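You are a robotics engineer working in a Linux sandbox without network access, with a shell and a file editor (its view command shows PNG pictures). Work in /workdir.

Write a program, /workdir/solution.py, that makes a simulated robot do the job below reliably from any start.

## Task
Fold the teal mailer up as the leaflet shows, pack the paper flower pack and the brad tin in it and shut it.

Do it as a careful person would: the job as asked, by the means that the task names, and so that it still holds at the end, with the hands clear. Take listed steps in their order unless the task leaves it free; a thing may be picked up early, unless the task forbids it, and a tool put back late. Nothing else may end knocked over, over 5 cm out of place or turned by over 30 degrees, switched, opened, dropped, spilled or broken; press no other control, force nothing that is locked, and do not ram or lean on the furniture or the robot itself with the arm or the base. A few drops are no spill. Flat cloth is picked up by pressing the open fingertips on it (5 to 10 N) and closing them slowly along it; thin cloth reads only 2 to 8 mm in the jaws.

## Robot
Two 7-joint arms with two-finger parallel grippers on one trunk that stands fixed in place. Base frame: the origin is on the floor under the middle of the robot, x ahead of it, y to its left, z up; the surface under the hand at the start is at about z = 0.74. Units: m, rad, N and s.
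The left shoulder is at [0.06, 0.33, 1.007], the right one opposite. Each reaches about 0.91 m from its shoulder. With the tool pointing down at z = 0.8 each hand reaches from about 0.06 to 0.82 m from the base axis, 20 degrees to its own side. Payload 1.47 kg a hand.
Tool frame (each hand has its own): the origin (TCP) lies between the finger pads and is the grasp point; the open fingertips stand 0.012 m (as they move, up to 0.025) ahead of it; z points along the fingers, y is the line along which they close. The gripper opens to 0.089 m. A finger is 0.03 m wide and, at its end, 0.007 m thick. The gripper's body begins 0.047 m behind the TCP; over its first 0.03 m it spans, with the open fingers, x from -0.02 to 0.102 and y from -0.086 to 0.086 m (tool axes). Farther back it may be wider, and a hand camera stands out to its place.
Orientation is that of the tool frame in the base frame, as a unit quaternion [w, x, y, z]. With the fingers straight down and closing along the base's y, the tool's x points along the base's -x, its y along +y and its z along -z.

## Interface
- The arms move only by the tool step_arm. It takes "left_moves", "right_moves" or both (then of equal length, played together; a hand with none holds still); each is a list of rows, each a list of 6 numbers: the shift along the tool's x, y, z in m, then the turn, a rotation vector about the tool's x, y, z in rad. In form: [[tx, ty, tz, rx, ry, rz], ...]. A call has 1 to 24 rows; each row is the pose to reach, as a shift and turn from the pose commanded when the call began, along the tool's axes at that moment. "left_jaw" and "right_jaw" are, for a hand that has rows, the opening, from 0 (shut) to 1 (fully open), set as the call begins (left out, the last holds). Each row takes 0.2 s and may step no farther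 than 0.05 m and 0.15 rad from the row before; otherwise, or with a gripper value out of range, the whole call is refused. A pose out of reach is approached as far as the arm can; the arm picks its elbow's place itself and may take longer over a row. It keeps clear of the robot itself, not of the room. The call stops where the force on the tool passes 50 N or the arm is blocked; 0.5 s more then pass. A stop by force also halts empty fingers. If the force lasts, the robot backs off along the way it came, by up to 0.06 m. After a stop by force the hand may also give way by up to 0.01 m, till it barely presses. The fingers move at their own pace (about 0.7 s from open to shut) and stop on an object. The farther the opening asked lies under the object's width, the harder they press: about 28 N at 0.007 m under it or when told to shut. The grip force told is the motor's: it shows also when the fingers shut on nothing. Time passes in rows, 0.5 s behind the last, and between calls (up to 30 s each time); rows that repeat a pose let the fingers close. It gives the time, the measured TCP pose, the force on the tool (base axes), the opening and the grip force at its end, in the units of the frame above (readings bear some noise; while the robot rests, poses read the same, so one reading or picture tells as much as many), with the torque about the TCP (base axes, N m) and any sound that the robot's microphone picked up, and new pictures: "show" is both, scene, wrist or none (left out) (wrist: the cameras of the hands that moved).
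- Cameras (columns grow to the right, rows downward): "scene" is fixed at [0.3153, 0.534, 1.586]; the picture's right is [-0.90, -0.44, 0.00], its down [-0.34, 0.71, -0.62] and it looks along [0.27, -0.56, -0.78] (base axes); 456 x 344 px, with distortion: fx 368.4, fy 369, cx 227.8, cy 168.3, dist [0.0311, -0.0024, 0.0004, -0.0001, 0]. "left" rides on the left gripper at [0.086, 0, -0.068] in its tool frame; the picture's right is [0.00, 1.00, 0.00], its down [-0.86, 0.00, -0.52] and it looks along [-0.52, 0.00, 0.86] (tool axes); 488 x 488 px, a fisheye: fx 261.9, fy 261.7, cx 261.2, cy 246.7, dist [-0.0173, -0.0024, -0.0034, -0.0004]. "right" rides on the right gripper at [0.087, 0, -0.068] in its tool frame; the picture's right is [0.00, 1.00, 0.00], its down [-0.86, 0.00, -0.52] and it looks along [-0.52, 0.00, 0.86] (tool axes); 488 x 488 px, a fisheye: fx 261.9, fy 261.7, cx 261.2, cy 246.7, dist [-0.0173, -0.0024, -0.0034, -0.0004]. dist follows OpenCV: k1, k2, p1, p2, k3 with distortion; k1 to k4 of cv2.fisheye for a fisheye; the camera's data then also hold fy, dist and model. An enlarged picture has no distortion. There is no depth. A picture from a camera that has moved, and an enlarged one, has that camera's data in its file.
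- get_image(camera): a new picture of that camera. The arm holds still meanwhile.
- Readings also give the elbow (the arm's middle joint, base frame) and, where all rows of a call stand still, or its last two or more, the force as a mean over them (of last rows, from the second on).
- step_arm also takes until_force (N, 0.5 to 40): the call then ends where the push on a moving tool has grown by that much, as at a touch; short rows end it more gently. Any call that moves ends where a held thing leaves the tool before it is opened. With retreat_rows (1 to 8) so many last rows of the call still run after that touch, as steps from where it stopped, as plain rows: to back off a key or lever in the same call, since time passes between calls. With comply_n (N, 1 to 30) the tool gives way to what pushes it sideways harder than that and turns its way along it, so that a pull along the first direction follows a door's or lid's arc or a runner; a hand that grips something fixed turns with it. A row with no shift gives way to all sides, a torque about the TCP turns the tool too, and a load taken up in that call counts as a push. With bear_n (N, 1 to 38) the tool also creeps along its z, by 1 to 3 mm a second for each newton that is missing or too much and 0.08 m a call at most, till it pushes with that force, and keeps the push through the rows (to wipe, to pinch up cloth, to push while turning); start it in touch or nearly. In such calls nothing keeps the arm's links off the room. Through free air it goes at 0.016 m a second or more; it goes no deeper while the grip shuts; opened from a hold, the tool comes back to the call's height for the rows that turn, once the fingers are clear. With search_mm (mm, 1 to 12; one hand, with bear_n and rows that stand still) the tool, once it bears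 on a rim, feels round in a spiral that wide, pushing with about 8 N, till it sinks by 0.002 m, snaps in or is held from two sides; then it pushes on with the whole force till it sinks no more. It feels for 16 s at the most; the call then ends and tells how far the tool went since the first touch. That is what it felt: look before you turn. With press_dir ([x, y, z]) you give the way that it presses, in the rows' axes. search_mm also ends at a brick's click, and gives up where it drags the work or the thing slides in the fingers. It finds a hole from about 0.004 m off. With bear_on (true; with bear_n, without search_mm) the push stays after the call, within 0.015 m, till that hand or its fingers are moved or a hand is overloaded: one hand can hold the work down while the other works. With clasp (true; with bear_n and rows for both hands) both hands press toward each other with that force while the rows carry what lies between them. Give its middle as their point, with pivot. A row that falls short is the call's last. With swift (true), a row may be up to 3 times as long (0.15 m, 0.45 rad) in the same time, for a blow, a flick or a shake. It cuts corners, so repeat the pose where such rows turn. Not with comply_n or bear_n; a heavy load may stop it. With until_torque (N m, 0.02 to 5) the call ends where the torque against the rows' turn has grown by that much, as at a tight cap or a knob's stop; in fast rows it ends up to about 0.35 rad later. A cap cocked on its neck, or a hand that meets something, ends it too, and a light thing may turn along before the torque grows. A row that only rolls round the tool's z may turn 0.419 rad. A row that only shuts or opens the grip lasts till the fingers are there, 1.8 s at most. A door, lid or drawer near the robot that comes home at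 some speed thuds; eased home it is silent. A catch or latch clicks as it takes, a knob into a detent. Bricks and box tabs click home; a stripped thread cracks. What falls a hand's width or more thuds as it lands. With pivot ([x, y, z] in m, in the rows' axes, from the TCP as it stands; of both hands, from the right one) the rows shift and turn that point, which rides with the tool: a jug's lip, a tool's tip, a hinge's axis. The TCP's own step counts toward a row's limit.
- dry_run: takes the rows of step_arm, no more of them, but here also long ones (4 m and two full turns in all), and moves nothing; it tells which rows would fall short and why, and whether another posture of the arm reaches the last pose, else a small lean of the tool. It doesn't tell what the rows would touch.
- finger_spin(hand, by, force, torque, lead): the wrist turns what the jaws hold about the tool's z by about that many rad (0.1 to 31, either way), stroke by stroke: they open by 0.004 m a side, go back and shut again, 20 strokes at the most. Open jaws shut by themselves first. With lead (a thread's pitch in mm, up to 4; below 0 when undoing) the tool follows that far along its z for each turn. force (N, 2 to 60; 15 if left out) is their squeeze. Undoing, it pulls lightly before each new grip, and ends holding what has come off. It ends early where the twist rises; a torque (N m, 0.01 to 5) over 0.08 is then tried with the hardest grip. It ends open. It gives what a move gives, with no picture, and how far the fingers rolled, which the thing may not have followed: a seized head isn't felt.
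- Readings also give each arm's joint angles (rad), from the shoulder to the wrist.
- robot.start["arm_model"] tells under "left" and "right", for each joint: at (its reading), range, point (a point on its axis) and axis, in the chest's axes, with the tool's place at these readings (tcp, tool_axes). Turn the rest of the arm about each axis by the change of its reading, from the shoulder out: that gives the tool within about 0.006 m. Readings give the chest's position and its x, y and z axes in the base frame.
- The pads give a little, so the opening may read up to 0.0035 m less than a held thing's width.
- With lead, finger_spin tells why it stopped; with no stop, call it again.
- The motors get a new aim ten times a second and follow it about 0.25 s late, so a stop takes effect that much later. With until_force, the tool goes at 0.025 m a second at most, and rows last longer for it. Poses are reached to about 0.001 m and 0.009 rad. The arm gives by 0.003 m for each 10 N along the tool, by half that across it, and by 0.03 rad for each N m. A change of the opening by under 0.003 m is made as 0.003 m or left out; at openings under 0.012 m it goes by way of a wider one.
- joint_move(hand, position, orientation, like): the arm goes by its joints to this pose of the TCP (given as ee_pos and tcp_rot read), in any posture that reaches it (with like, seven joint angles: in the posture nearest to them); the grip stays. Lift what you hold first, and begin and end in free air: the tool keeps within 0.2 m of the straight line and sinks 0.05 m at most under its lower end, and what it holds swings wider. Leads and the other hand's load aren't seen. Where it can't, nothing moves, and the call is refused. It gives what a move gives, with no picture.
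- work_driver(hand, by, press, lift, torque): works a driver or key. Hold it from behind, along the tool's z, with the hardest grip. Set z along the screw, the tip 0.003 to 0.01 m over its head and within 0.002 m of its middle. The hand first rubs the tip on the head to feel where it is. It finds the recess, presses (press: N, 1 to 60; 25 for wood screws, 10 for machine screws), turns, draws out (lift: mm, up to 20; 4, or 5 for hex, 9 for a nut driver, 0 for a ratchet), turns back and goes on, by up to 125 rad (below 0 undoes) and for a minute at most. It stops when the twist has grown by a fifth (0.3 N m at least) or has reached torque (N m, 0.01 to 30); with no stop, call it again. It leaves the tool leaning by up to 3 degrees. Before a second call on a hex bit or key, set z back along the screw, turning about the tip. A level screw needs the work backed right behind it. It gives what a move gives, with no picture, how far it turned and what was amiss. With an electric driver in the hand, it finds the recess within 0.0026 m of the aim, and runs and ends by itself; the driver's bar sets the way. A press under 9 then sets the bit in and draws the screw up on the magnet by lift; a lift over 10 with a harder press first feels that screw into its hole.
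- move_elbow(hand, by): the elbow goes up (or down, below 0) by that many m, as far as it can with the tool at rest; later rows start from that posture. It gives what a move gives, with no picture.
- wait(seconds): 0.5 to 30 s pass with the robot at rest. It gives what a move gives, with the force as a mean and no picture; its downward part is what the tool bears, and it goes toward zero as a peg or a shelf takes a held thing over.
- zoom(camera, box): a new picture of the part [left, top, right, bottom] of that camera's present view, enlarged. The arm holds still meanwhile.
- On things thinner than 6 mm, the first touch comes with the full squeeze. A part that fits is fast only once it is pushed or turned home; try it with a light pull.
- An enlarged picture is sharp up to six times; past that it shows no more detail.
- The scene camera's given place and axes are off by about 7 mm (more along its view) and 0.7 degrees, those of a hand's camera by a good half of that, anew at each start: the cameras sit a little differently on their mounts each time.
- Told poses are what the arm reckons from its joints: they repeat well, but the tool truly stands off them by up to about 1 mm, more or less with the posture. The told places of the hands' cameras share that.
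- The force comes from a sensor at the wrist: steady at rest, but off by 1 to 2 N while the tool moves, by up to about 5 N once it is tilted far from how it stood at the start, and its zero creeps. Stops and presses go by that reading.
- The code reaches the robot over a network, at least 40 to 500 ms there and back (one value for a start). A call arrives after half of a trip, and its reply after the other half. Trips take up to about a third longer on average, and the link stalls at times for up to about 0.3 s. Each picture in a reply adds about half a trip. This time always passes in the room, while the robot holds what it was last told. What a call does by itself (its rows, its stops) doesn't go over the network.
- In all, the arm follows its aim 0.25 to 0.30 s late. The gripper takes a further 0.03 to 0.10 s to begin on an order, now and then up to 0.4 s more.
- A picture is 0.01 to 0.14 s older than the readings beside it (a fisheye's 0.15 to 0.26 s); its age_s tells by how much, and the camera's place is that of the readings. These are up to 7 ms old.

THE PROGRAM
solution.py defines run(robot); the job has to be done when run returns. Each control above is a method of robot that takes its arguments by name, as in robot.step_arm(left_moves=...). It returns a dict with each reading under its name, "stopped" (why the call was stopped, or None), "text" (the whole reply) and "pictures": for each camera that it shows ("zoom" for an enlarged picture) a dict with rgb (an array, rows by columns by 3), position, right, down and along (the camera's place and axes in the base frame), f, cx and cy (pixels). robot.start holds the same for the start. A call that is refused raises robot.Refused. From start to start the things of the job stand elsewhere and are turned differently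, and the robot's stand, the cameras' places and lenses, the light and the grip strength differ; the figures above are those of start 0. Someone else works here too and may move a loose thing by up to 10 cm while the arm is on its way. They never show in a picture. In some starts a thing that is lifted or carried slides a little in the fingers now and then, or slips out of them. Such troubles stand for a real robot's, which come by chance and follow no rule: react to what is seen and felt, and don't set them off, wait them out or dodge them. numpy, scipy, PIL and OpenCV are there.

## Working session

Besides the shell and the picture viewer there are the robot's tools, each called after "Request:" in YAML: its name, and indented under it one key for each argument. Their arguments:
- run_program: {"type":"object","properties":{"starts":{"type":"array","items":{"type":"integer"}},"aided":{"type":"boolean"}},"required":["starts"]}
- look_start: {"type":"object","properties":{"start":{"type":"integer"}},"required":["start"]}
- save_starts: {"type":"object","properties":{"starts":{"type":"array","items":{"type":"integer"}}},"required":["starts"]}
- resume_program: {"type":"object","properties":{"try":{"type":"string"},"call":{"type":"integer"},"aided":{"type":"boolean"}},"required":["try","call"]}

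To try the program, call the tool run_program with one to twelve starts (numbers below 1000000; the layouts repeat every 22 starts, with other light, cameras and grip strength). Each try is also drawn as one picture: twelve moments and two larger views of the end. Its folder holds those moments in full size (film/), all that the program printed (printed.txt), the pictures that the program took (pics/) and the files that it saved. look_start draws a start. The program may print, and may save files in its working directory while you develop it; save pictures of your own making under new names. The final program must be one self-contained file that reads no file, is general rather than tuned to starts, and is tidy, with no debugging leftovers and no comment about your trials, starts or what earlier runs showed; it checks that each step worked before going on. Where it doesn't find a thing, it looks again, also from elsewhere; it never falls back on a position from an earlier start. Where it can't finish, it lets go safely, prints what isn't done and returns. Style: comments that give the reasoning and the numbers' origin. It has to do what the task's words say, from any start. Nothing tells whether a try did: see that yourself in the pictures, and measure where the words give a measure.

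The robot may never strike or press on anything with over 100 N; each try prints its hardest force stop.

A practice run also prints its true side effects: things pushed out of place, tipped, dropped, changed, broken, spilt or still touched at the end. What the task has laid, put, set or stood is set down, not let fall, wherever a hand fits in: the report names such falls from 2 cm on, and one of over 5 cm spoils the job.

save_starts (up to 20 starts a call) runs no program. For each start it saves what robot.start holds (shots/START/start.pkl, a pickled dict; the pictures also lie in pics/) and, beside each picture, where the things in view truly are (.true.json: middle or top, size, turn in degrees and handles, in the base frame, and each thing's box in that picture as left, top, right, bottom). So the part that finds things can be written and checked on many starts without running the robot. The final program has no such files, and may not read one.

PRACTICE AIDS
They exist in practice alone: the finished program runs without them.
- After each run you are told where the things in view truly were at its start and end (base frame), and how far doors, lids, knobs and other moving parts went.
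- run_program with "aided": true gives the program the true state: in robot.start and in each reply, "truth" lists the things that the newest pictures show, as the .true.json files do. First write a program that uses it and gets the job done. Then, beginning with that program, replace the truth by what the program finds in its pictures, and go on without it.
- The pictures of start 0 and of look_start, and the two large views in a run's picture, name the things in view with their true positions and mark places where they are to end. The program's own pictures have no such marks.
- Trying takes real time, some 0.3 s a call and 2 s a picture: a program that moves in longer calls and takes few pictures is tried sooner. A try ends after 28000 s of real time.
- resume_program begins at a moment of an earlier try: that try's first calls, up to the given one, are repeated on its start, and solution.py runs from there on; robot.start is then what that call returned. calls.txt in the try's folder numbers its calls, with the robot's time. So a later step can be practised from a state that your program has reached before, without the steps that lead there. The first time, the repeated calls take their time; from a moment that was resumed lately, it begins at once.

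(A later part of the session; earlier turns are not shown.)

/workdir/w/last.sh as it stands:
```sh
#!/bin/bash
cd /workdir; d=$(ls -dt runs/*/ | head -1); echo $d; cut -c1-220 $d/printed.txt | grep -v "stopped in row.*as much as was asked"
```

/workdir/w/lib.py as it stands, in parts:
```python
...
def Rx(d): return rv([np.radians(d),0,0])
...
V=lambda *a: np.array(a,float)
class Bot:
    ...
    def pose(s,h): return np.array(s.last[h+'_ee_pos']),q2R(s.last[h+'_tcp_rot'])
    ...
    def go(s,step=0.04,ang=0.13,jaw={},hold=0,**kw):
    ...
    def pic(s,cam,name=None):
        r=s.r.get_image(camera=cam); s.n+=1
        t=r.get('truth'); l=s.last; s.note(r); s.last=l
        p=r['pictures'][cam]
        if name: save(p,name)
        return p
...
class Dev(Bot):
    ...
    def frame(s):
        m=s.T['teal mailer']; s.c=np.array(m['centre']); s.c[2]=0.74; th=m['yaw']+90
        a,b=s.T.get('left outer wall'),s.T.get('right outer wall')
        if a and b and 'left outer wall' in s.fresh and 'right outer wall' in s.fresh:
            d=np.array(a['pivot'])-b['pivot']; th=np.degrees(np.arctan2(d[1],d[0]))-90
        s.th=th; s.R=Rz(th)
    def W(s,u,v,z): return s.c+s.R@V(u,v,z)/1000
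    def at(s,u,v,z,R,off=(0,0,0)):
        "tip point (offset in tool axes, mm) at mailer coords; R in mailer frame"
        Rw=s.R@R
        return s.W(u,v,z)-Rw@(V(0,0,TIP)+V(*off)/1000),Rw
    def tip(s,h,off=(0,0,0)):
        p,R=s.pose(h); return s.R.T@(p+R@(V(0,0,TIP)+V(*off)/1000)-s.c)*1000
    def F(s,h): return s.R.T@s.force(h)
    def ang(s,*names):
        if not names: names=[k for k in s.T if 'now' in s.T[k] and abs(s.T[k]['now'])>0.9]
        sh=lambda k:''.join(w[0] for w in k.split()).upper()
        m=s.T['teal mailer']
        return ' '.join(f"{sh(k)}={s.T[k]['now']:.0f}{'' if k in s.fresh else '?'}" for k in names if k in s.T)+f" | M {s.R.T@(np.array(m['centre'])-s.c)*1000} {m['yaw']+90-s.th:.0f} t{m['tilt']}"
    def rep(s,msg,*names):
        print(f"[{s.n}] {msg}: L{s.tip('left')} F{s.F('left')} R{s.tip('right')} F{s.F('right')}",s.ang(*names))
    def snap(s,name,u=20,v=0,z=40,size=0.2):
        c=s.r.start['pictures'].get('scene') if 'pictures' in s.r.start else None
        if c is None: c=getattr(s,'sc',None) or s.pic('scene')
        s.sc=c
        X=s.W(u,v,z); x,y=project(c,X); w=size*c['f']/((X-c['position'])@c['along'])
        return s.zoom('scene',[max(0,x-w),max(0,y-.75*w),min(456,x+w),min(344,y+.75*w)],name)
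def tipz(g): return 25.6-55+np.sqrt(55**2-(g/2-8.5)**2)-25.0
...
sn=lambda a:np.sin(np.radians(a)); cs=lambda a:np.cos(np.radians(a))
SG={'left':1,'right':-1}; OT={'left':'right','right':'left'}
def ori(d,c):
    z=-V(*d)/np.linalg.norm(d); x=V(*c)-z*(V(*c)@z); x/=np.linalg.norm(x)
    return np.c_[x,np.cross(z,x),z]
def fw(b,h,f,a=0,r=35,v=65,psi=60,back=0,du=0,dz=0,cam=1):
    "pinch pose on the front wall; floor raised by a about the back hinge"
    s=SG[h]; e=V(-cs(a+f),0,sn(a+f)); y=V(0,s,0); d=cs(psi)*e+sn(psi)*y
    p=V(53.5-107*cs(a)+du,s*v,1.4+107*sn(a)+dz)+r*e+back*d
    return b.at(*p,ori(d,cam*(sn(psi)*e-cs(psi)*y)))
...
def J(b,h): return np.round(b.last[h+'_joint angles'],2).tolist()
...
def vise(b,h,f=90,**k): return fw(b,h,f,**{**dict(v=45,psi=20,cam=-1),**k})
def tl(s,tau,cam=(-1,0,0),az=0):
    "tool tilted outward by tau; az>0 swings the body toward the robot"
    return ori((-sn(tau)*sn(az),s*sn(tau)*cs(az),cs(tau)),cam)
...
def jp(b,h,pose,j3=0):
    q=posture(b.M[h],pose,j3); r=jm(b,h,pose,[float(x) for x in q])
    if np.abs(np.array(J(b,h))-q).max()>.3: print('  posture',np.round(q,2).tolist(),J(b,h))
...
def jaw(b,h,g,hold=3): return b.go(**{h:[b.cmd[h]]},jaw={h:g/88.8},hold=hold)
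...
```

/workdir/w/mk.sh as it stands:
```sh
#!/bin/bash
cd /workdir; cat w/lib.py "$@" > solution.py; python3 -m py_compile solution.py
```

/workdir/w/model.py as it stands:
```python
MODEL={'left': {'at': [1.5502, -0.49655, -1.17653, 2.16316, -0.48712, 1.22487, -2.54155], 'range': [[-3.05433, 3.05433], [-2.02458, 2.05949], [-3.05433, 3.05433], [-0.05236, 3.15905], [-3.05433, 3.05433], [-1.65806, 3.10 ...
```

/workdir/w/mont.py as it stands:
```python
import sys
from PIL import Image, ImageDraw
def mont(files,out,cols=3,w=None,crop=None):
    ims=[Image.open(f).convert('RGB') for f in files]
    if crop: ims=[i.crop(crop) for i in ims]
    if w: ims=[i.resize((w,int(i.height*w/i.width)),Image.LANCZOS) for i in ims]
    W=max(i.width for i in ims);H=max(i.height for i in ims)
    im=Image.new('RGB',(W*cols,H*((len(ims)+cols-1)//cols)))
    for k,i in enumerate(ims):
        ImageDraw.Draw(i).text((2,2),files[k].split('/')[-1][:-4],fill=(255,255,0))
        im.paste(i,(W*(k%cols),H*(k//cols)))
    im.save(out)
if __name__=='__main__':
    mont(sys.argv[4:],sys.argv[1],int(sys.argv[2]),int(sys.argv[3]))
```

```bash
cd /workdir; sh w/last.sh | cut -c1-200 | head -24
```

```text
runs/018_start13/
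[0.446, -0.017, 0.74] 6.196413429104339
[9] fork: L[-78.5  55.6  25.8] F[-0.4  0.7 -3.9] R[ 20.7 -44.3   3.3] F[-2.  -2.3 21.9] FW=16 | M [5.2 1.4 1. ] -1 t0
[10] shut: L[-79.3  53.7  28.9] F[-2.1  2.4  3.6] R[ 22.1 -43.7   3.2] F[ 0.3 -1.7 22.2] FW=39 | M [7.3 2.2 1. ] -3 t0
   off left 10.6 ["left joints allow a turn about the tool's z of: [2.443, -3.84]"]
[11] up: L[-49.3  51.6  45.8] F[ 1.7  1.2 10.7] R[ 22.1 -43.7   3.2] F[ 0.  -1.7 22.5] FW=84 | M [7.3 2.2 1. ] -3 t0
   off right 13.7 ["right joints allow a turn about the tool's z of: [3.142, -2.967]"]
[12] free: L[-48.3  51.1  45.8] F[ 1.7 -0.9 11.2] R[ -21.6 -149.3  106.4] F[ 0.3  0.1 -0.1] FW=84 | M [9.5 4.  2. ] -0 t0
   off left 11.3 ["left joints allow a turn about the tool's z of: [2.269, -4.014]"]
[13] dragged: L[-50.5  49.1  45.8] F[-1.8 -3.2 13.2] R[ -14.5 -167.9  106.5] F[ 0.4 -0.1 -0.1] FW=88 | M [4. 3. 1.] 0 t0
[16] both: L[-50.5  49.8  45.9] F[-0.5 -3.5 12. ] R[-51.6 -64.9  36.5] F[ 2.6  1.3 -0.3] FW=89 | M [3. 2. 2.] -1 t0
   off left 11.4 ["left joints allow a turn about the tool's z of: [2.269, -4.014]"]
[23] pin: L[249.2  34.5   5.8] F[-4.1  1.5 11.6] R[-52.8 -64.8  37.2] F[1.9 0.6 0.7] FW=89 | M [1. 3. 2.] 0 t0
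[25] 40: L[251.8  35.2   5.8] F[ 1.   1.  10.4] R[-18.5 -66.1 102.3] F[-6.2 -1.9  1.6] FW=84 BW=16 L=14 RBE=0 | M [13.  2. 43.] 0 t30
[0.26, 0.34, -0.18, 2.28, 1.31, 1.33, -2.16]
[27] 100: L[252.1  35.3   5.8] F[ 1.3  0.9 11.3] R[100.8 -65.5 127.3] F[-1.3 -0.9  2.4] FW=52 BW=96 L=1 RBE=0 | M [64.  3. 55.] 0 t97
[0.13, 0.82, -0.15, 1.55, 1.23, 1.73, -1.38]
   off right 4.2 ["right joints allow a turn about the tool's z of: [4.014, -2.094]"]
[29] 130: L[252.1  35.3   5.8] F[ 1.1  1.  11.6] R[155.7 -65.3  95.9] F[ 1.8 -1.3  4.3] FW=39 BW=127 L=0 RBE=0 | M [90.  3. 45.] 0 t127
[0.04, 1.21, -0.08, 1.02, 1.28, 1.87, -0.96]
   off right 4.2 ["right joints allow a turn about the tool's z of: [3.84, -2.269]"]
[31] 138: L[252.   35.3   5.8] F[ 0.9  1.2 11.8] R[168.5 -65.4  82.6] F[ 0.8 -1.7  4.4] FW=35 BW=135 L=0 RBE=-0 | M [96.  3. 39.] 0 t136
[0.02, 1.35, -0.05, 0.82, 1.3, 1.91, -0.82]
   off right 7.2 ["right joints allow a turn about the tool's z of: [3.665, -2.269]"]
```

```bash
cd /workdir
tail -3 runs/018_start13/calls.txt
cat >> w/lib.py <<'E'
def earpose(b,h,k,u,s,z=30,tau=55):
    "k=+1 back ear, -1 front; tip's upper corner at (k*u, s)"
    return b.at(k*u,SG[h]*s,z,tl(SG[h],tau,(0,0,1)),(13,0,-3))
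def eararc(b,h,k,phis,r=38,uh=55):
    return [earpose(b,h,k,uh-r*sn(p)+6*cs(p),85+r*cs(p)+6*sn(p)) for p in phis]
E
cat > w/e6.py <<'E'
def ears(b,h,end=140):
    N=[h+' back ear',h+' front ear','back wall','front wall','lid']
    jp(b,h,earpose(b,h,1,95,190,110))
    b.go(**{h:[earpose(b,h,1,95,170),earpose(b,h,1,95,122)]},jaw={h:0},step=.02); b.pic(h); b.rep('behind',*N)
    for p0,p1 in ((-10,45),(45,90),(90,120),(120,end)):
        b.go(**{h:eararc(b,h,1,np.linspace(p0,p1,7))},step=.008); b.rep(p1,*N)
    b.snap(h+'e1',0,0,40,.15)
    b.go(**{h:eararc(b,h,1,np.linspace(end,70,6))+[earpose(b,h,1,25,170,45)]},step=.015); b.rep('out',*N)
    b.go(**{h:[earpose(b,h,-1,75,170,45),earpose(b,h,-1,75,122)]},step=.02)
    for p0,p1 in ((-10,90),(90,120),(120,end)):
        b.go(**{h:eararc(b,h,-1,np.linspace(p0,p1,9),uh=53.5)},step=.008); b.rep(p1,*N)
    b.go(**{h:eararc(b,h,-1,np.linspace(end,70,6),uh=53.5)+[earpose(b,h,-1,25,170,60),earpose(b,h,-1,25,190,130)]},step=.015); b.pic(h,h+'e2'); b.rep('out',*N)
def run(robot):
    b=Dev(robot); b.M=MODEL; b.pic('left'); b.frame(); print(b.c.tolist(),b.th)
    ears(b,'left')
    jaw(b,'left',36,0); jp(b,'left',vise(b,'left',back=90)); b.go(left=[vise(b,'left')],step=.015); jaw(b,'left',0); b.rep('vise')
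    jaw(b,'right',30); b.go(right=[fw(b,'right',90,psi=65,back=90)]); jaw(b,'right',0,0)
    ears(b,'right',155); b.snap('z',0,0,40,.15)
E
sh w/mk.sh w/model.py w/e6.py; python w/fake.py .495 .004 0
```

```text
54 98.2 s step_arm
55 98.4 s get_image
56 98.6 s zoom

fake ok: calls 39 time 89
```

Request:
resume_program:
  try: "018_start13"
  call: 56
  aided: true

```text
start 13: the program ran to its end; ended at 184 s after 40 calls; force stops 0; side effects: mailer front is still touched; picture: runs/019_start13/film.png
truly, at the start (base frame, m): teal mailer middle [0.536, -0.007, 0.741], turned -84.0 degrees; paper flower pack middle [0.558, 0.322, 0.749], turned 82.0 degrees; teal mailer inside top [0.54, -0.007, 0.743], turned -84.0 degrees; brad tin middle [0.56, -0.358, 0.749], turned 81.0 degrees; teal mailer left inner wall middle [0.516, 0.178, 0.741], turned to 0.0 degrees (shut 90.0, open 0.0); teal mailer left wall top middle [0.519, 0.145, 0.741], turned to 0.0 degrees (shut 90.0, open 0.0); teal mailer right inner wall middle [0.556, -0.192, 0.741], turned to 0.0 degrees (shut 90.0, open 0.0); teal mailer right wall top middle [0.552, -0.159, 0.741], turned to 0.0 degrees (shut 90.0, open 0.0); teal mailer left outer wall middle [0.523, 0.111, 0.741], turned to -0.0 degrees (shut 90.0, open 0.0); teal mailer right front ear middle [0.465, -0.124, 0.741], turned to -0.0 degrees (shut 90.0, open 0.0); teal mailer left front ear middle [0.442, 0.092, 0.741], turned to -0.0 degrees (shut 90.0, open 0.0); teal mailer right outer wall middle [0.549, -0.125, 0.741], turned to -0.0 degrees (shut 90.0, open 0.0); teal mailer left back ear middle [0.606, 0.11, 0.741], turned to 0.0 degrees (shut 90.0, open 0.0); teal mailer right back ear middle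 [0.63, -0.106, 0.741], turned to 0.0 degrees (shut 90.0, open 0.0); teal mailer front wall middle [0.453, -0.016, 0.741], turned to 0.0 degrees (shut 90.0, open 0.0); teal mailer left lid wing middle [0.691, 0.11, 0.741], turned to 0.0 degrees (shut 90.0, open 0.0)
truly, at the end (base frame, m): teal mailer middle [0.495, 0.003, 0.742], turned -90.0 degrees; paper flower pack middle [0.558, 0.322, 0.749], turned 82.0 degrees; teal mailer inside top [0.499, 0.003, 0.744], turned -90.0 degrees; brad tin middle [0.56, -0.358, 0.749], turned 81.0 degrees; teal mailer left front ear middle [0.464, 0.095, 0.772], turned to 72.7 degrees (shut 90.0, open 0.0); teal mailer front wall middle [0.441, 0.003, 0.773], turned to 88.9 degrees (shut 90.0, open 0.0); teal mailer left outer wall middle [0.495, 0.122, 0.742], turned to 0.3 degrees (shut 90.0, open 0.0); teal mailer left back ear middle [0.539, 0.095, 0.777], turned to 72.0 degrees (shut 90.0, open 0.0); teal mailer left wall top middle [0.495, 0.156, 0.742], turned to -0.0 degrees (shut 90.0, open 0.0); teal mailer back wall middle [0.56, 0.003, 0.77], turned to 68.8 degrees (shut 90.0, open 0.0); teal mailer right inner wall middle [0.494, -0.183, 0.742], turned to -0.0 degrees (shut 90.0, open 0.0); teal mailer right wall top middle [0.495, -0.15, 0.742], turned to -0.0 degrees (shut 90.0, open 0.0); teal mailer right front ear middle [0.464, -0.084, 0.772], turned to 83.1 degrees (shut 90.0, open 0.0); teal mailer left inner wall middle [0.495, 0.189, 0.743], turned to -0.0 degrees (shut 90.0, open 0.0); teal mailer right outer wall middle [0.495, -0.116, 0.742], turned to 0.1 degrees (shut 90.0, open 0.0); teal mailer left lid wing middle [0.591, 0.102, 0.847], turned to 0.1 degrees (shut 90.0, open 0.0)
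truly, parts that move: teal mailer left inner wall turns from 90 (shut) to 0 (open) degrees: 0 at the start, 0 to 0 on the way, -0 at the end; teal mailer left wall top turns from 90 (shut) to 0 (open) degrees: 0 at the start, 0 to 0 on the way, -0 at the end; teal mailer right inner wall turns from 90 (shut) to 0 (open) degrees: 0 at the start, 0 to 0 on the way, -0 at the end; teal mailer right wall top turns from 90 (shut) to 0 (open) degrees: 0 at the start, 0 to 0 on the way, -0 at the end; teal mailer left outer wall turns from 90 (shut) to 0 (open) degrees: -0 at the start, -0.7 to 0.5 on the way, 0.3 at the end; teal mailer right front ear turns from 90 (shut) to 0 (open) degrees: -0 at the start, -0.2 to 162 on the way, 83.1 at the end; teal mailer left front ear turns from 90 (shut) to 0 (open) degrees: -0 at the start, -0 to 140.4 on the way, 72.7 at the end; teal mailer right outer wall turns from 90 (shut) to 0 (open) degrees: -0 at the start, -1.7 to 0.2 on the way, 0.1 at the end
6.2 17.8] F[0.2 1.1 0.1] R[-53.1 -69.3  37.2] F[-0.2 -0.7  0.6] LBE=119 LFE=0 BW=83 FW=89 L=0? | M [-1. -1.  2.] 0 t0
[8] 140: L[26.  64.7 17.6] F[0.1 1.1 0.1] R[-53.1 -69.2  37.2] F[ 0.1 -0.6  0.8] LBE=136 LFE=0 BW=75 FW=89 L=0? | M [ 0. -1.  2.] 0 t0
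[11] out: L[ 24.5 174.8  32.9] F[ 0.3 -0.1 -0.1] R[-53.1 -69.1  37.2] F[-0.1 -0.4  1.2] LBE=72 LFE=0 BW=75? FW=89 L=0? | M [ 0. -1.  2.] 0 t0
[13] 90: L[-15.7  95.7  17.3] F[-0.2  1.  -0.3] R[-52.9 -69.5  37.2] F[ 0.6 -1.1  1.2] LBE=72 LFE=85 BW=74? FW=89 L=0? | M [ 1. -2.  2.] -1 t0
[14] 120: L[-17.4  76.3  17.9] F[ 0.1  1.2 -0.1] R[-53.  -69.6  37.2] F[ 0.1 -1.3  1. ] LBE=72 LFE=119 BW=74 FW=89 L=0? | M [ 1. -2.  2.] -1 t0
[15] 140: L[-24.2  65.1  17.8] F[ 0.8  0.9 -0.2] R[-53.1 -69.4  37.2] F[-0.1 -1.   1. ] LBE=72 LFE=140 BW=74 FW=89 L=0? | M [ 0. -1.  2.] 0 t0
[17] out: L[-25.  195.1 117.9] F[ 0.3  0.1 -0.1] R[-53.1 -69.1  37.2] F[-0.2  0.   1. ] LBE=72? LFE=73 BW=73 FW=89 L=0? | M [ 0. -1.  2.] 0 t0
[21] vise: L[-53.7  45.2  36.2] F[0.7 0.  0. ] R[-53.1 -69.1  37. ] F[0.2 0.2 1.1] FW=89 BW=73 LFE=73 LBE=72 | M [ 0. -1.  2.] 0 t0
[27] behind: L[-53.5  45.2  36.6] F[ 0.6 -0.3  1. ] R[  94.1 -127.1   17.1] F[ 0.  -0.1 -0.1] RBE=0 RFE=0 BW=73 FW=89 L=0? | M [ 0. -1.  2.] 0 t1
[28] 45: L[-54.1  45.2  36.4] F[-1.2  0.7  0.5] R[  31.9 -120.9   17.3] F[ 1.7 -0.6  0.3] RBE=47 RFE=0 BW=88 FW=89 L=0? | M [-1. -1.  2.] -1 t1
[29] 90: L[-53.4  45.3  36.6] F[0.2 1.3 0.7] R[ 17.  -96.2  17.5] F[ 0.3 -0.8  0.4] RBE=89 RFE=0 BW=86 FW=89 L=0? | M [ 0. -1.  2.] 0 t1
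[30] 120: L[-53.5  45.4  36.6] F[0.2 0.8 1. ] R[ 19.8 -77.   18.3] F[ 0.3 -1.   0.2] RBE=119 RFE=0 BW=83 FW=89 L=0? | M [0. 0. 2.] 0 t1
[31] 155: L[-53.3  45.3  36.7] F[0.7 1.  1.1] R[ 33.2 -58.4  18.1] F[-0.1 -0.5  0.4] RBE=146 RFE=0 BW=70 FW=89 L=0 | M [0. 0. 2.] 0 t1
[33] out: L[-53.5  45.1  36.6] F[0.5 0.3 1. ] R[  24.8 -174.7   33.3] F[ 0.4  0.1 -0.1] RBE=76 RFE=0 BW=69 FW=89 L=0? | M [ 0. -1.  2.] 0 t1
[35] 90: L[-53.4  45.4  36.7] F[0.4 1.2 1.1] R[-14.8 -96.1  17.6] F[-0.1 -0.9 -0.4] RBE=76 RFE=88 BW=69 FW=89 L=0? | M [0. 0. 2.] 0 t1
[36] 120: L[-53.4  45.4  36.7] F[0.  1.4 1.4] R[-17.1 -76.2  17.8] F[ 0.9 -1.2 -0.5] RBE=76 RFE=121 BW=69 FW=89 L=0? | M [0. 0. 2.] 0 t1
[37] 155: L[-53.8  45.4  36.6] F[-0.6  1.   0.9] R[-31.5 -58.   17.9] F[ 1.1 -1.  -0.2] RBE=76 RFE=162 BW=69 FW=89 L=0? | M [ 0. -1.  2.] 0 t1
[39] out: L[-53.4  45.1  36.5] F[ 0.5 -0.1  0.8] R[ -25.4 -195.   117.6] F[ 0.2  0.1 -0.1] RBE=76? RFE=83 BW=69 FW=89 L=0? | M [ 0. -1.  2.] 0 t1
```

```bash
cd /workdir; sh w/last.sh | cut -c1-200 | head -8; d=$(ls -d runs/* | tail -1); python w/mont.py w/a.png 3 480 $d/{lefte1,lefte2,righte1,righte2,z}.png
```

```text
runs/019_start13/
[0.495, 0.004, 0.74] 0.0
[4] behind: L[ 94.6 127.3  17.2] F[ 0.3  0.1 -0.2] R[-52.8 -68.8  37.3] F[0.1 0.5 0.7] LBE=0 LFE=0? BW=67 FW=89 L=0? | M [0. 0. 2.] 0 t0
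[5] 45: L[ 32.3 121.5  17.8] F[ 1.5  0.8 -0.9] R[-53.6 -69.2  37.1] F[-1.1 -0.7  0.6] LBE=41 LFE=0 BW=67? FW=90 L=0? | M [-2.  0.  2.] 1 t0
[6] 90: L[16.9 96.2 18. ] F[ 1.   1.  -0.3] R[-53.3 -69.2  37.1] F[-0.6 -0.5  0.5] LBE=88 LFE=0 BW=67? FW=90 L=0? | M [-2.  0.  2.] 1 t0
[7] 120: L[19.4 76.2 17.8] F[0.2 1.1 0.1] R[-53.1 -69.3  37.2] F[-0.2 -0.7  0.6] LBE=119 LFE=0 BW=83 FW=89 L=0? | M [-1. -1.  2.] 0 t0
[8] 140: L[26.  64.7 17.6] F[0.1 1.1 0.1] R[-53.1 -69.2  37.2] F[ 0.1 -0.6  0.8] LBE=136 LFE=0 BW=75 FW=89 L=0? | M [ 0. -1.  2.] 0 t0
[11] out: L[ 24.5 174.8  32.9] F[ 0.3 -0.1 -0.1] R[-53.1 -69.1  37.2] F[-0.1 -0.4  1.2] LBE=72 LFE=0 BW=75? FW=89 L=0? | M [ 0. -1.  2.] 0 t0
```

View /workdir/w/a.png

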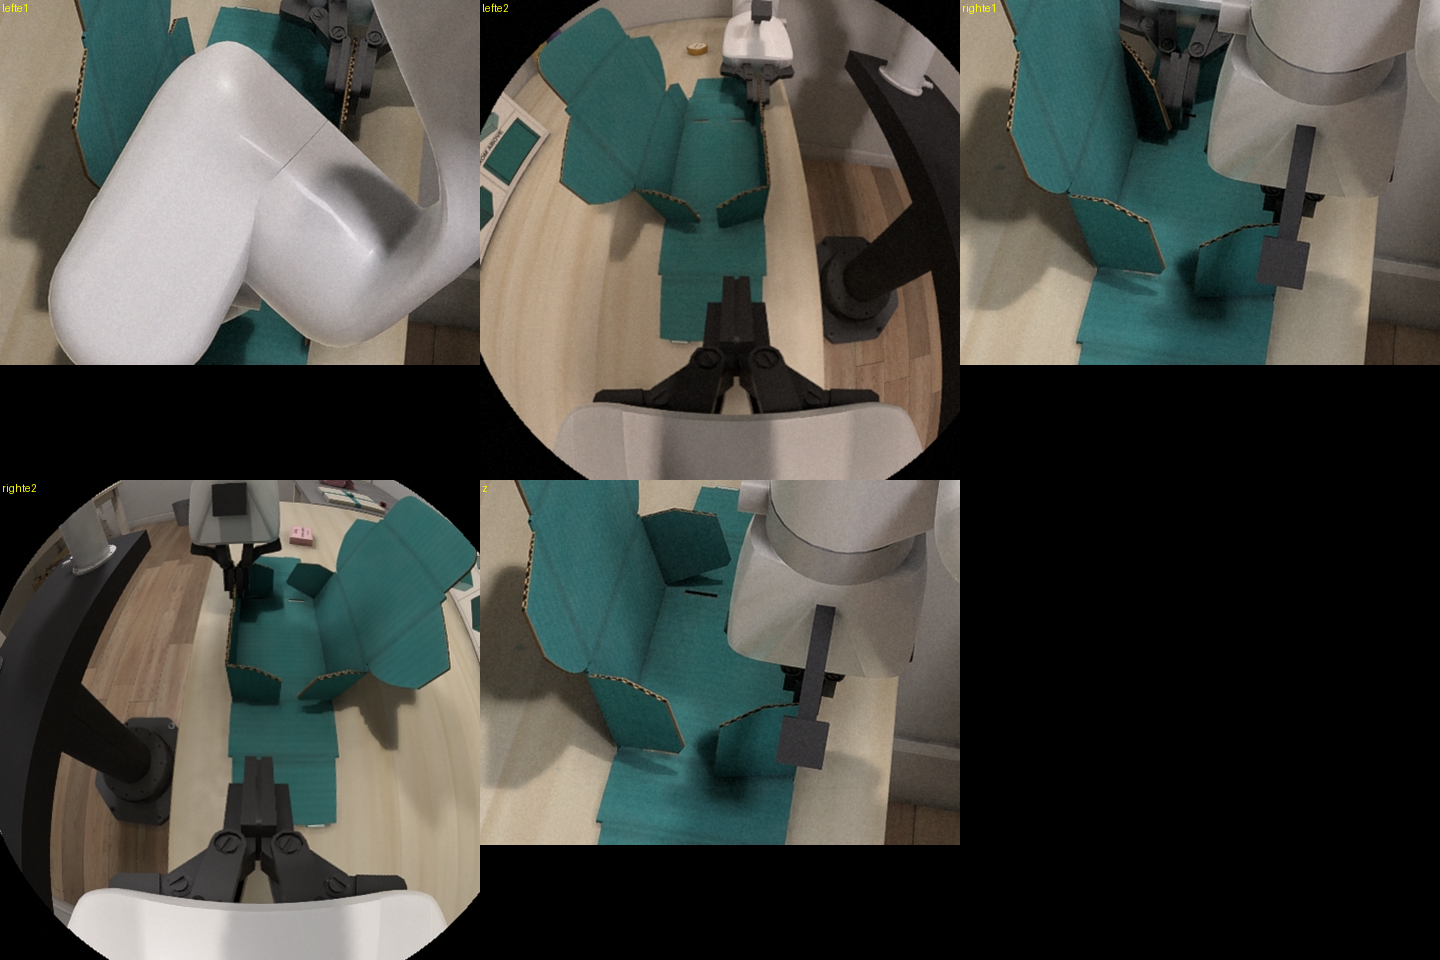

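```bash
cd /workdir
tail -1 runs/019_start13/calls.txt
cat >> w/lib.py <<'E'
D2=lambda a:V(cs(a),sn(a))
def rolled(b,pose,side,rho):
    "pose turned about the floor's far side edge so that this side rises"
    c=b.W(0,-side*88.3,0); Q=b.R@Rx(side*rho)@b.R.T
    return c+Q@(pose[0]-c),Q@pose[1]
def fork(b,h,sz,tau,g,finger,u=0):
    "finger=+1: inner pad's tip at (s,z); -1: outer pad's tip"
    p=V(*sz)+finger*g/2*V(cs(tau),-sn(tau))
    return b.at(u,SG[h]*p[0],p[1],tl(SG[h],tau),(0,0,tipz(g)))
def strip(th,be,r,rho=0):
    H=V(-88.3,1.4)+176.6*D2(rho)+61*D2(th)+6.7*D2(th+be/2)
    return H+r*D2(th+be)+5*D2(th+be-90)
def push(b,h,th,be,r,tau,rho=0,g=36,ds=0,dz=0):
    return fork(b,h,strip(th,be,r,rho)+3.5*V(cs(tau),-sn(tau))+V(ds,dz),tau,g,1)
E
cat > w/e7.py <<'E'
def side(b,h):
    o=OT[h]; s=SG[h]; G=36
    N=[h+' outer wall',h+' wall top',h+' inner wall',h+' back ear',h+' front ear','back wall','front wall']
    def rep(m,sh=None):
        t=b.tip(h); print(f'[{b.n}] {m}',t[1:],'F',b.F(h),'V',b.F(o),b.ang(*N),b.last.get('sounds') or [l for l in b.last['text'].split('\n') if 'click' in l or 'heard' in l])
    v0=b.cmd[o]
    jaw(b,h,G,0); jp(b,h,push(b,h,15,0,45,62,15,ds=50,dz=70),-1.2)
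    b.go(**{o:[rolled(b,v0,s,r) for r in (5,10,15)],h:[push(b,h,15,0,45,62,15,ds=45,dz=-8)]},step=.02); b.pic(o); rep('rolled')
    b.go(**{h:[push(b,h,15,0,45,62,15,dz=-10)]},step=.015); rep('under')
    K=np.linspace(0,1,11)
    b.go(**{o:[rolled(b,v0,s,15*(1-k)) for k in K],h:[push(b,h,15+35*k,0,45,62,15*(1-k),dz=-10*(1-k)) for k in K]}); rep('50')
    b.go(**{h:[push(b,h,50+40*k,0,45,62-17*k) for k in K]}); b.pic(o,h+'s1'); rep('90')
    b.go(**{h:[push(b,h,90,45*k,45-9*k,45-7*k) for k in K]}); rep('b45')
    b.go(**{h:[push(b,h,90,45+45*k,36-9*k,38-8*k) for k in K]}); b.pic(o,h+'s2'); rep('b90')
    for z,tau in ((44,24),(34,14),(24,4)):
        b.go(**{h:[fork(b,h,(90.2,z),tau,G,-1)]},step=.003); rep(f'z{z}')
    b.pic(o,h+'s3')
    for g in (28,20,14,9,0):
        b.go(**{h:[fork(b,h,(90,22),0,max(g,9),-1)]},step=.003); jaw(b,h,g); rep(f"g{g} {b.last[h+'_finger_gap']}")
    b.pic(o,h+'s4')
    jaw(b,h,22); rep('open'); b.go(**{h:[fork(b,h,(96,110),0,22,-1)]},step=.01); b.pic(o,h+'s5'); rep('away'); b.pic(h,h+'s6'); rep('away')
def run(robot):
    b=Dev(robot); b.M=MODEL; b.pic('right'); b.frame(); print(b.c.tolist(),b.th)
    side(b,'right')
E
sh w/mk.sh w/model.py w/e7.py; python w/fake.py .495 .004 0
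```

```text
96 183.4 s zoom
call 29 line [231, 228, 50]: right e0.000 dq0.01 q[1.73, 0.94, -1.51, 1.98, 1.0, 1.29, 3.0]
fake ok: calls 31 time 47
```

Request:
resume_program:
  try: "019_start13"
  call: 96
  aided: true

```text
start 13: the program ran to its end; ended at 230 s after 31 calls; force stops 0; side effects: mailer front is still touched; mailer right side is still touched; mailer right inner is still touched; picture: runs/020_start13/film.png
truly, at the start (base frame, m): teal mailer middle [0.536, -0.007, 0.741], turned -84.0 degrees; paper flower pack middle [0.558, 0.322, 0.749], turned 82.0 degrees; teal mailer inside top [0.54, -0.007, 0.743], turned -84.0 degrees; brad tin middle [0.56, -0.358, 0.749], turned 81.0 degrees; teal mailer left inner wall middle [0.516, 0.178, 0.741], turned to 0.0 degrees (shut 90.0, open 0.0); teal mailer left wall top middle [0.519, 0.145, 0.741], turned to 0.0 degrees (shut 90.0, open 0.0); teal mailer right inner wall middle [0.556, -0.192, 0.741], turned to 0.0 degrees (shut 90.0, open 0.0); teal mailer right wall top middle [0.552, -0.159, 0.741], turned to 0.0 degrees (shut 90.0, open 0.0); teal mailer left outer wall middle [0.523, 0.111, 0.741], turned to -0.0 degrees (shut 90.0, open 0.0); teal mailer right front ear middle [0.465, -0.124, 0.741], turned to -0.0 degrees (shut 90.0, open 0.0); teal mailer left front ear middle [0.442, 0.092, 0.741], turned to -0.0 degrees (shut 90.0, open 0.0); teal mailer right outer wall middle [0.549, -0.125, 0.741], turned to -0.0 degrees (shut 90.0, open 0.0); teal mailer left back ear middle [0.606, 0.11, 0.741], turned to 0.0 degrees (shut 90.0, open 0.0); teal mailer right back ear middle [0.63, -0.106, 0.741], turned to 0.0 degrees (shut 90.0, open 0.0); teal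 mailer front wall middle [0.453, -0.016, 0.741], turned to 0.0 degrees (shut 90.0, open 0.0); teal mailer left lid wing middle [0.691, 0.11, 0.741], turned to 0.0 degrees (shut 90.0, open 0.0)
truly, at the end (base frame, m): teal mailer middle [0.497, -0.023, 0.781], turned -93.0 degrees; paper flower pack middle [0.558, 0.322, 0.749], turned 82.0 degrees; teal mailer inside top [0.501, -0.023, 0.783], turned -93.0 degrees; brad tin middle [0.56, -0.358, 0.749], turned 81.0 degrees; teal mailer right wall top middle [0.494, -0.072, 0.878], turned to 36.3 degrees (shut 90.0, open 0.0); teal mailer right outer wall middle [0.494, -0.088, 0.849], turned to 89.3 degrees (shut 90.0, open 0.0); teal mailer right inner wall middle [0.495, -0.066, 0.849], turned to 112.3 degrees (shut 90.0, open 0.0); teal mailer right front ear middle [0.462, -0.084, 0.847], turned to 89.4 degrees (shut 90.0, open 0.0); teal mailer right back ear middle [0.536, -0.085, 0.852], turned to 89.1 degrees (shut 90.0, open 0.0); teal mailer left front ear middle [0.47, 0.073, 0.768], turned to 75.9 degrees (shut 90.0, open 0.0); teal mailer front wall middle [0.443, -0.007, 0.808], turned to 86.5 degrees (shut 90.0, open 0.0); teal mailer left outer wall middle [0.503, 0.086, 0.742], turned to 26.8 degrees (shut 90.0, open 0.0); teal mailer right lid wing middle [0.589, -0.069, 0.921], turned to 0.0 degrees (shut 90.0, open 0.0); teal mailer left back ear middle [0.545, 0.073, 0.771], turned to 71.8 degrees (shut 90.0, open 0.0); teal mailer back wall middle [0.562, -0.014, 0.807], turned to 68.8 degrees (shut 90.0, open 0.0); teal mailer left wall top middle [0.505, 0.12, 0.742], turned to 1.0 degrees (shut 90.0, open 0.0)
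truly, parts that move: teal mailer left inner wall turns from 90 (shut) to 0 (open) degrees: 0 at the start, 0 to 0.8 on the way, 0.8 at the end; teal mailer left wall top turns from 90 (shut) to 0 (open) degrees: 0 at the start, 0 to 1 on the way, 1 at the end; teal mailer right inner wall turns from 90 (shut) to 0 (open) degrees: 0 at the start, 0 to 113 on the way, 112.3 at the end; teal mailer right wall top turns from 90 (shut) to 0 (open) degrees: 0 at the start, 0 to 66.1 on the way, 36.3 at the end; teal mailer left outer wall turns from 90 (shut) to 0 (open) degrees: -0 at the start, -0 to 26.8 on the way, 26.8 at the end; teal mailer right front ear turns from 90 (shut) to 0 (open) degrees: -0 at the start, -0.2 to 162 on the way, 89.4 at the end; teal mailer left front ear turns from 90 (shut) to 0 (open) degrees: -0 at the start, -0 to 140.4 on the way, 75.9 at the end; teal mailer right outer wall turns from 90 (shut) to 0 (open) degrees: -0 at the start, -0 to 90.4 on the way, 89.3 at the end
b90 [-74.6  62.5] F [-0.1  0.1  4.3] V [ 0.4  0.2 -1.5] ROW=87 RWT=66 RIW=16 RBE=91 RFE=89 BW=69 FW=89 | M [0. 1. 2.] 0 t0 []
[13] z44 [-73.   53.1] F [-0.7  0.   4.9] V [ 0.2  0.5 -0.7] ROW=89 RWT=65 RIW=39 RBE=96 RFE=89 BW=69 FW=89 | M [0. 1. 2.] 0 t0 []
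[14] z34 [-71.9  39.7] F [0.4 0.3 3.5] V [ 0.2  0.4 -0.9] ROW=90 RWT=52 RIW=78 RBE=95 RFE=90 BW=69 FW=89 | M [0. 1. 2.] 0 t0 []
[15] z24 [-71.3  26.8] F [-0.4  0.2  4.2] V [ 0.5 -0.2 -1.2] ROW=88 RWT=48 RIW=96 RBE=89 RFE=89 BW=69 FW=89 | M [0. 1. 2.] 0 t0 []
[18] g28 0.0329 [-73.7  25.4] F [-0.6  2.4  6.5] V [ 0.4 -2.5 -1.3] ROW=89 RWT=41 RIW=108 RBE=89 RFE=89 BW=68 FW=89 | M [0. 0. 2.] 0 t0 []
   off right 6.2 ["right joints allow a turn about the tool's z of: [0.175, -6.283]"]
   off right 5.5 ["right joints allow a turn about the tool's z of: [0.175, -6.283]"]
[20] g20 0.0316 [-75.1  25.5] F [-0.8  5.8  6.9] V [ 0.8 -4.7 -1.5] ROW=89 RWT=38 RIW=111 RBE=89 RFE=89 BW=69 FW=89 | M [ 0. -1.  2.] 0 t0 []
   off right 7.3 ["right joints allow a turn about the tool's z of: [0.175, -6.283]"]
   off right 7.3 ["right joints allow a turn about the tool's z of: [0.175, -6.283]"]
[22] g14 0.0316 [-76.1  25.6] F [0.1 7.9 6.1] V [ 0.8 -6.2 -1.7] ROW=89 RWT=38 RIW=112 RBE=89 RFE=89 BW=69 FW=89 | M [ 0. -2.  2.] 0 t0 []
   off right 8.3 ["right joints allow a turn about the tool's z of: [0.175, -6.283]"]
   off right 7.9 ["right joints allow a turn about the tool's z of: [0.175, -6.283]"]
[24] g9 0.0312 [-77.9  25.8] F [-0.7  9.   6.8] V [ 1.  -8.3 -2.4] ROW=89 RWT=38 RIW=112 RBE=89 RFE=89 BW=69 FW=89 | M [ 0. -4.  2.] 0 t1 []
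   off right 8.1 ["right joints allow a turn about the tool's z of: [0.175, -6.283]"]
   off right 8.3 ["right joints allow a turn about the tool's z of: [0.175, -6.283]"]
[26] g0 0.0312 [-77.9  26.4] F [-1.4  9.   7.4] V [ 1.4 -8.3 -2.6] ROW=89 RWT=37 RIW=113 RBE=89 RFE=89 BW=69 FW=89 | M [ 0. -4.  2.] 0 t1 []
   off right 11.1 ["right joints allow a turn about the tool's z of: [0.175, -6.283]"]
[28] open [-74.9  27.1] F [1.1 2.6 1.1] V [-0.6 -2.1 -0.5] ROW=89 RWT=36 RIW=113 RBE=89 RFE=89 BW=69 FW=89 | M [ 0. -1.  2.] 0 t1 []
   off right 7.7 ["right joints allow a turn about the tool's z of: [0.175, -6.283]"]
[30] away [-80.8 104.4] F [  4.2   8.8 -12. ] V [-3.8 -7.3 15.9] ROW=89 RWT=36 RIW=112 RBE=89 RFE=89 BW=69 FW=86 | M [  2. -26.  41.] -3 t27 []
[31] away [-80.8 104.4] F [  4.2   8.8 -12. ] V [-3.8 -7.3 15.9] ROW=89 RWT=36 RIW=112 RBE=89 RFE=89 BW=69 FW=86 | M [  2. -26.  41.] -3 t27 []
```

```bash
cd /workdir; sh w/last.sh | cut -c1-200 | head -7; d=$(ls -d runs/* | tail -1); python w/mont.py w/a.png 3 480 $d/rights{1,2,3,4,5,6}.png
```

```text
runs/020_start13/
[0.495, 0.003, 0.74] 0.0
[5] rolled [-246.8   44. ] F [ 0.4  0.1 -0.2] V [0.4 0.1 1.2] ROW=0 RWT=-0 RIW=-0 RBE=76? RFE=83 BW=69 FW=89 | M [ 0.  3. 24.] 0 t15 []
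[6] under [-202.2   42.5] F [ 0.3  0.  -0.4] V [ 0.5 -0.1  0.8] ROW=1 RWT=0 RIW=0 RBE=76 RFE=83 BW=69 FW=89 | M [ 0.  3. 25.] 0 t15 []
[7] 50 [-174.2   65.9] F [ 0.2 -0.5 -0.6] V [0.  0.4 1.6] ROW=44 RWT=7 RIW=6 RBE=76 RFE=84 BW=69 FW=89 | M [0. 0. 2.] 0 t1 []
[9] 90 [-108.    99.3] F [ 0.3 -0.4  0.1] V [0.2 0.5 1. ] ROW=83 RWT=6 RIW=6 RBE=87 RFE=89 BW=69 FW=89 | M [0. 1. 2.] 0 t1 []
[10] b45 [-80.9  84.7] F [ 0.9 -0.6  2.4] V [-0.6  1.8 -0.3] ROW=90 RWT=24 RIW=13 RBE=92 RFE=90 BW=69 FW=89 | M [0. 1. 2.] 0 t0 []
```

View /workdir/w/a.png

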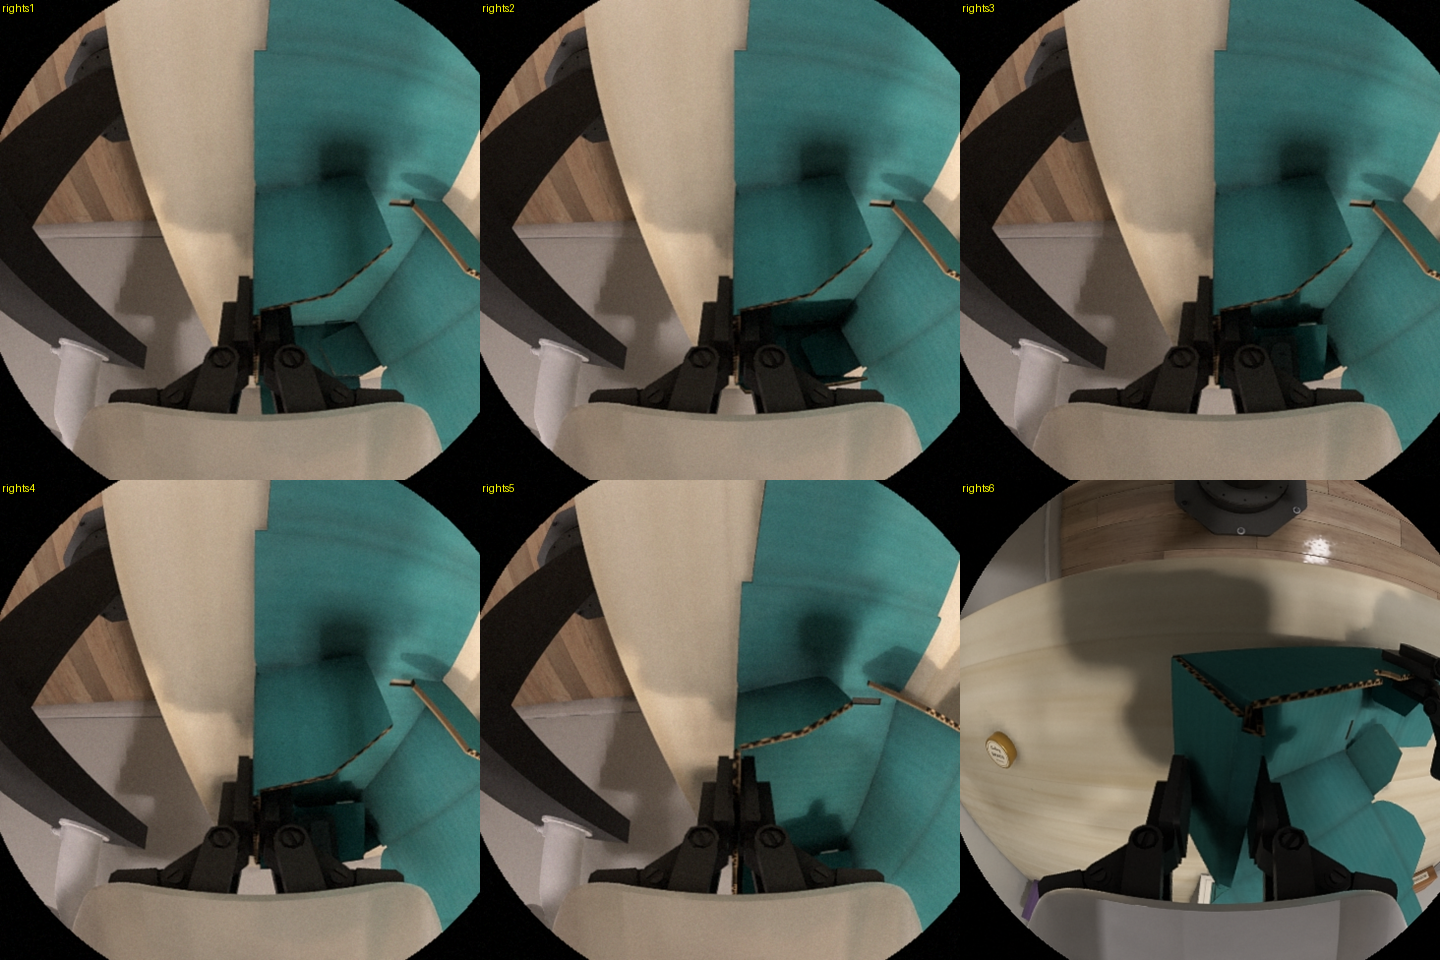

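```bash
cd /workdir
cat >> w/lib.py <<'E'
def earvise(b,h,s=85,z=14,lean=11,g=0):
    return b.at(0,SG[h]*s,z,ori((-sn(lean),0,cs(lean)),(-1,0,0)),(0,0,tipz(g)))
def wedgepose(b,h,u,z,s=93): return b.at(u,SG[h]*s,z,ori((-sn(10),0,cs(10)),(0,SG[h],0)))
E
cat > w/e8.py <<'E'
def run(robot):
    b=Dev(robot); b.M=MODEL; b.pic('right'); b.frame(); print(b.c.tolist(),b.th)
    h,o='right','left'
    N=[h+' back ear',h+' front ear','back wall','front wall','lid']
    W=lambda u,z: wedgepose(b,h,u,z)
    jp(b,h,wedgepose(b,h,0,110,150)); b.go(right=[W(10,85),W(27,70)]); b.pic(h); b.rep('over',*N)
    for u,z in ((27,61),(22,59),(15,55),(8,50),(3,47),(0,45),(0,43)):
        b.go(right=[W(u,z)],step=.003); b.rep('w',*N)
    for z in (41,39,37,35):
        if b.F(h)[2]>16: break
        b.go(right=[W(0,z)],step=.002); b.rep('p',*N)
    b.pic(h,'a')
    jaw(b,o,20); b.rep('let go',*N); b.go(left=[vise(b,o,back=80)]); jaw(b,o,40,0); b.rep('away',*N)
    jp(b,o,earvise(b,o,94,110),-1.3); b.pic(o,'b'); b.rep('above',*N)
    b.go(left=[earvise(b,o,94,50),earvise(b,o,94,14),earvise(b,o)],step=.01); jaw(b,o,0); b.pic(o,'c'); b.rep('pinched'); print(b.last['left_finger_gap'],J(b,o))
    b.go(right=[W(0,70),wedgepose(b,h,-10,110,150)],step=.02); b.pic(h,'d'); b.rep('free')
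E
sh w/mk.sh w/model.py w/e8.py; python w/fake.py .495 .004 0
```

```text
call 18 line [223, 50]: left e0.000 dq0.05 q[2.06, -0.91, -1.53, 2.35, -0.86, 0.84, -3.64]
call 19 line [223, 186, 50]: left e0.000 dq0.00 q[2.06, -0.91, -1.53, 2.35, -0.86, 0.84, -3.64]
call 22 line [225, 50]: left e0.000 dq0.01 q[1.46, 0.52, -0.88, 2.27, 0.66, 0.45, -3.05]
call 23 line [225, 186, 50]: left e0.000 dq0.00 q[1.46, 0.52, -0.88, 2.27, 0.66, 0.45, -3.05]
fake ok: calls 26 time 38
```

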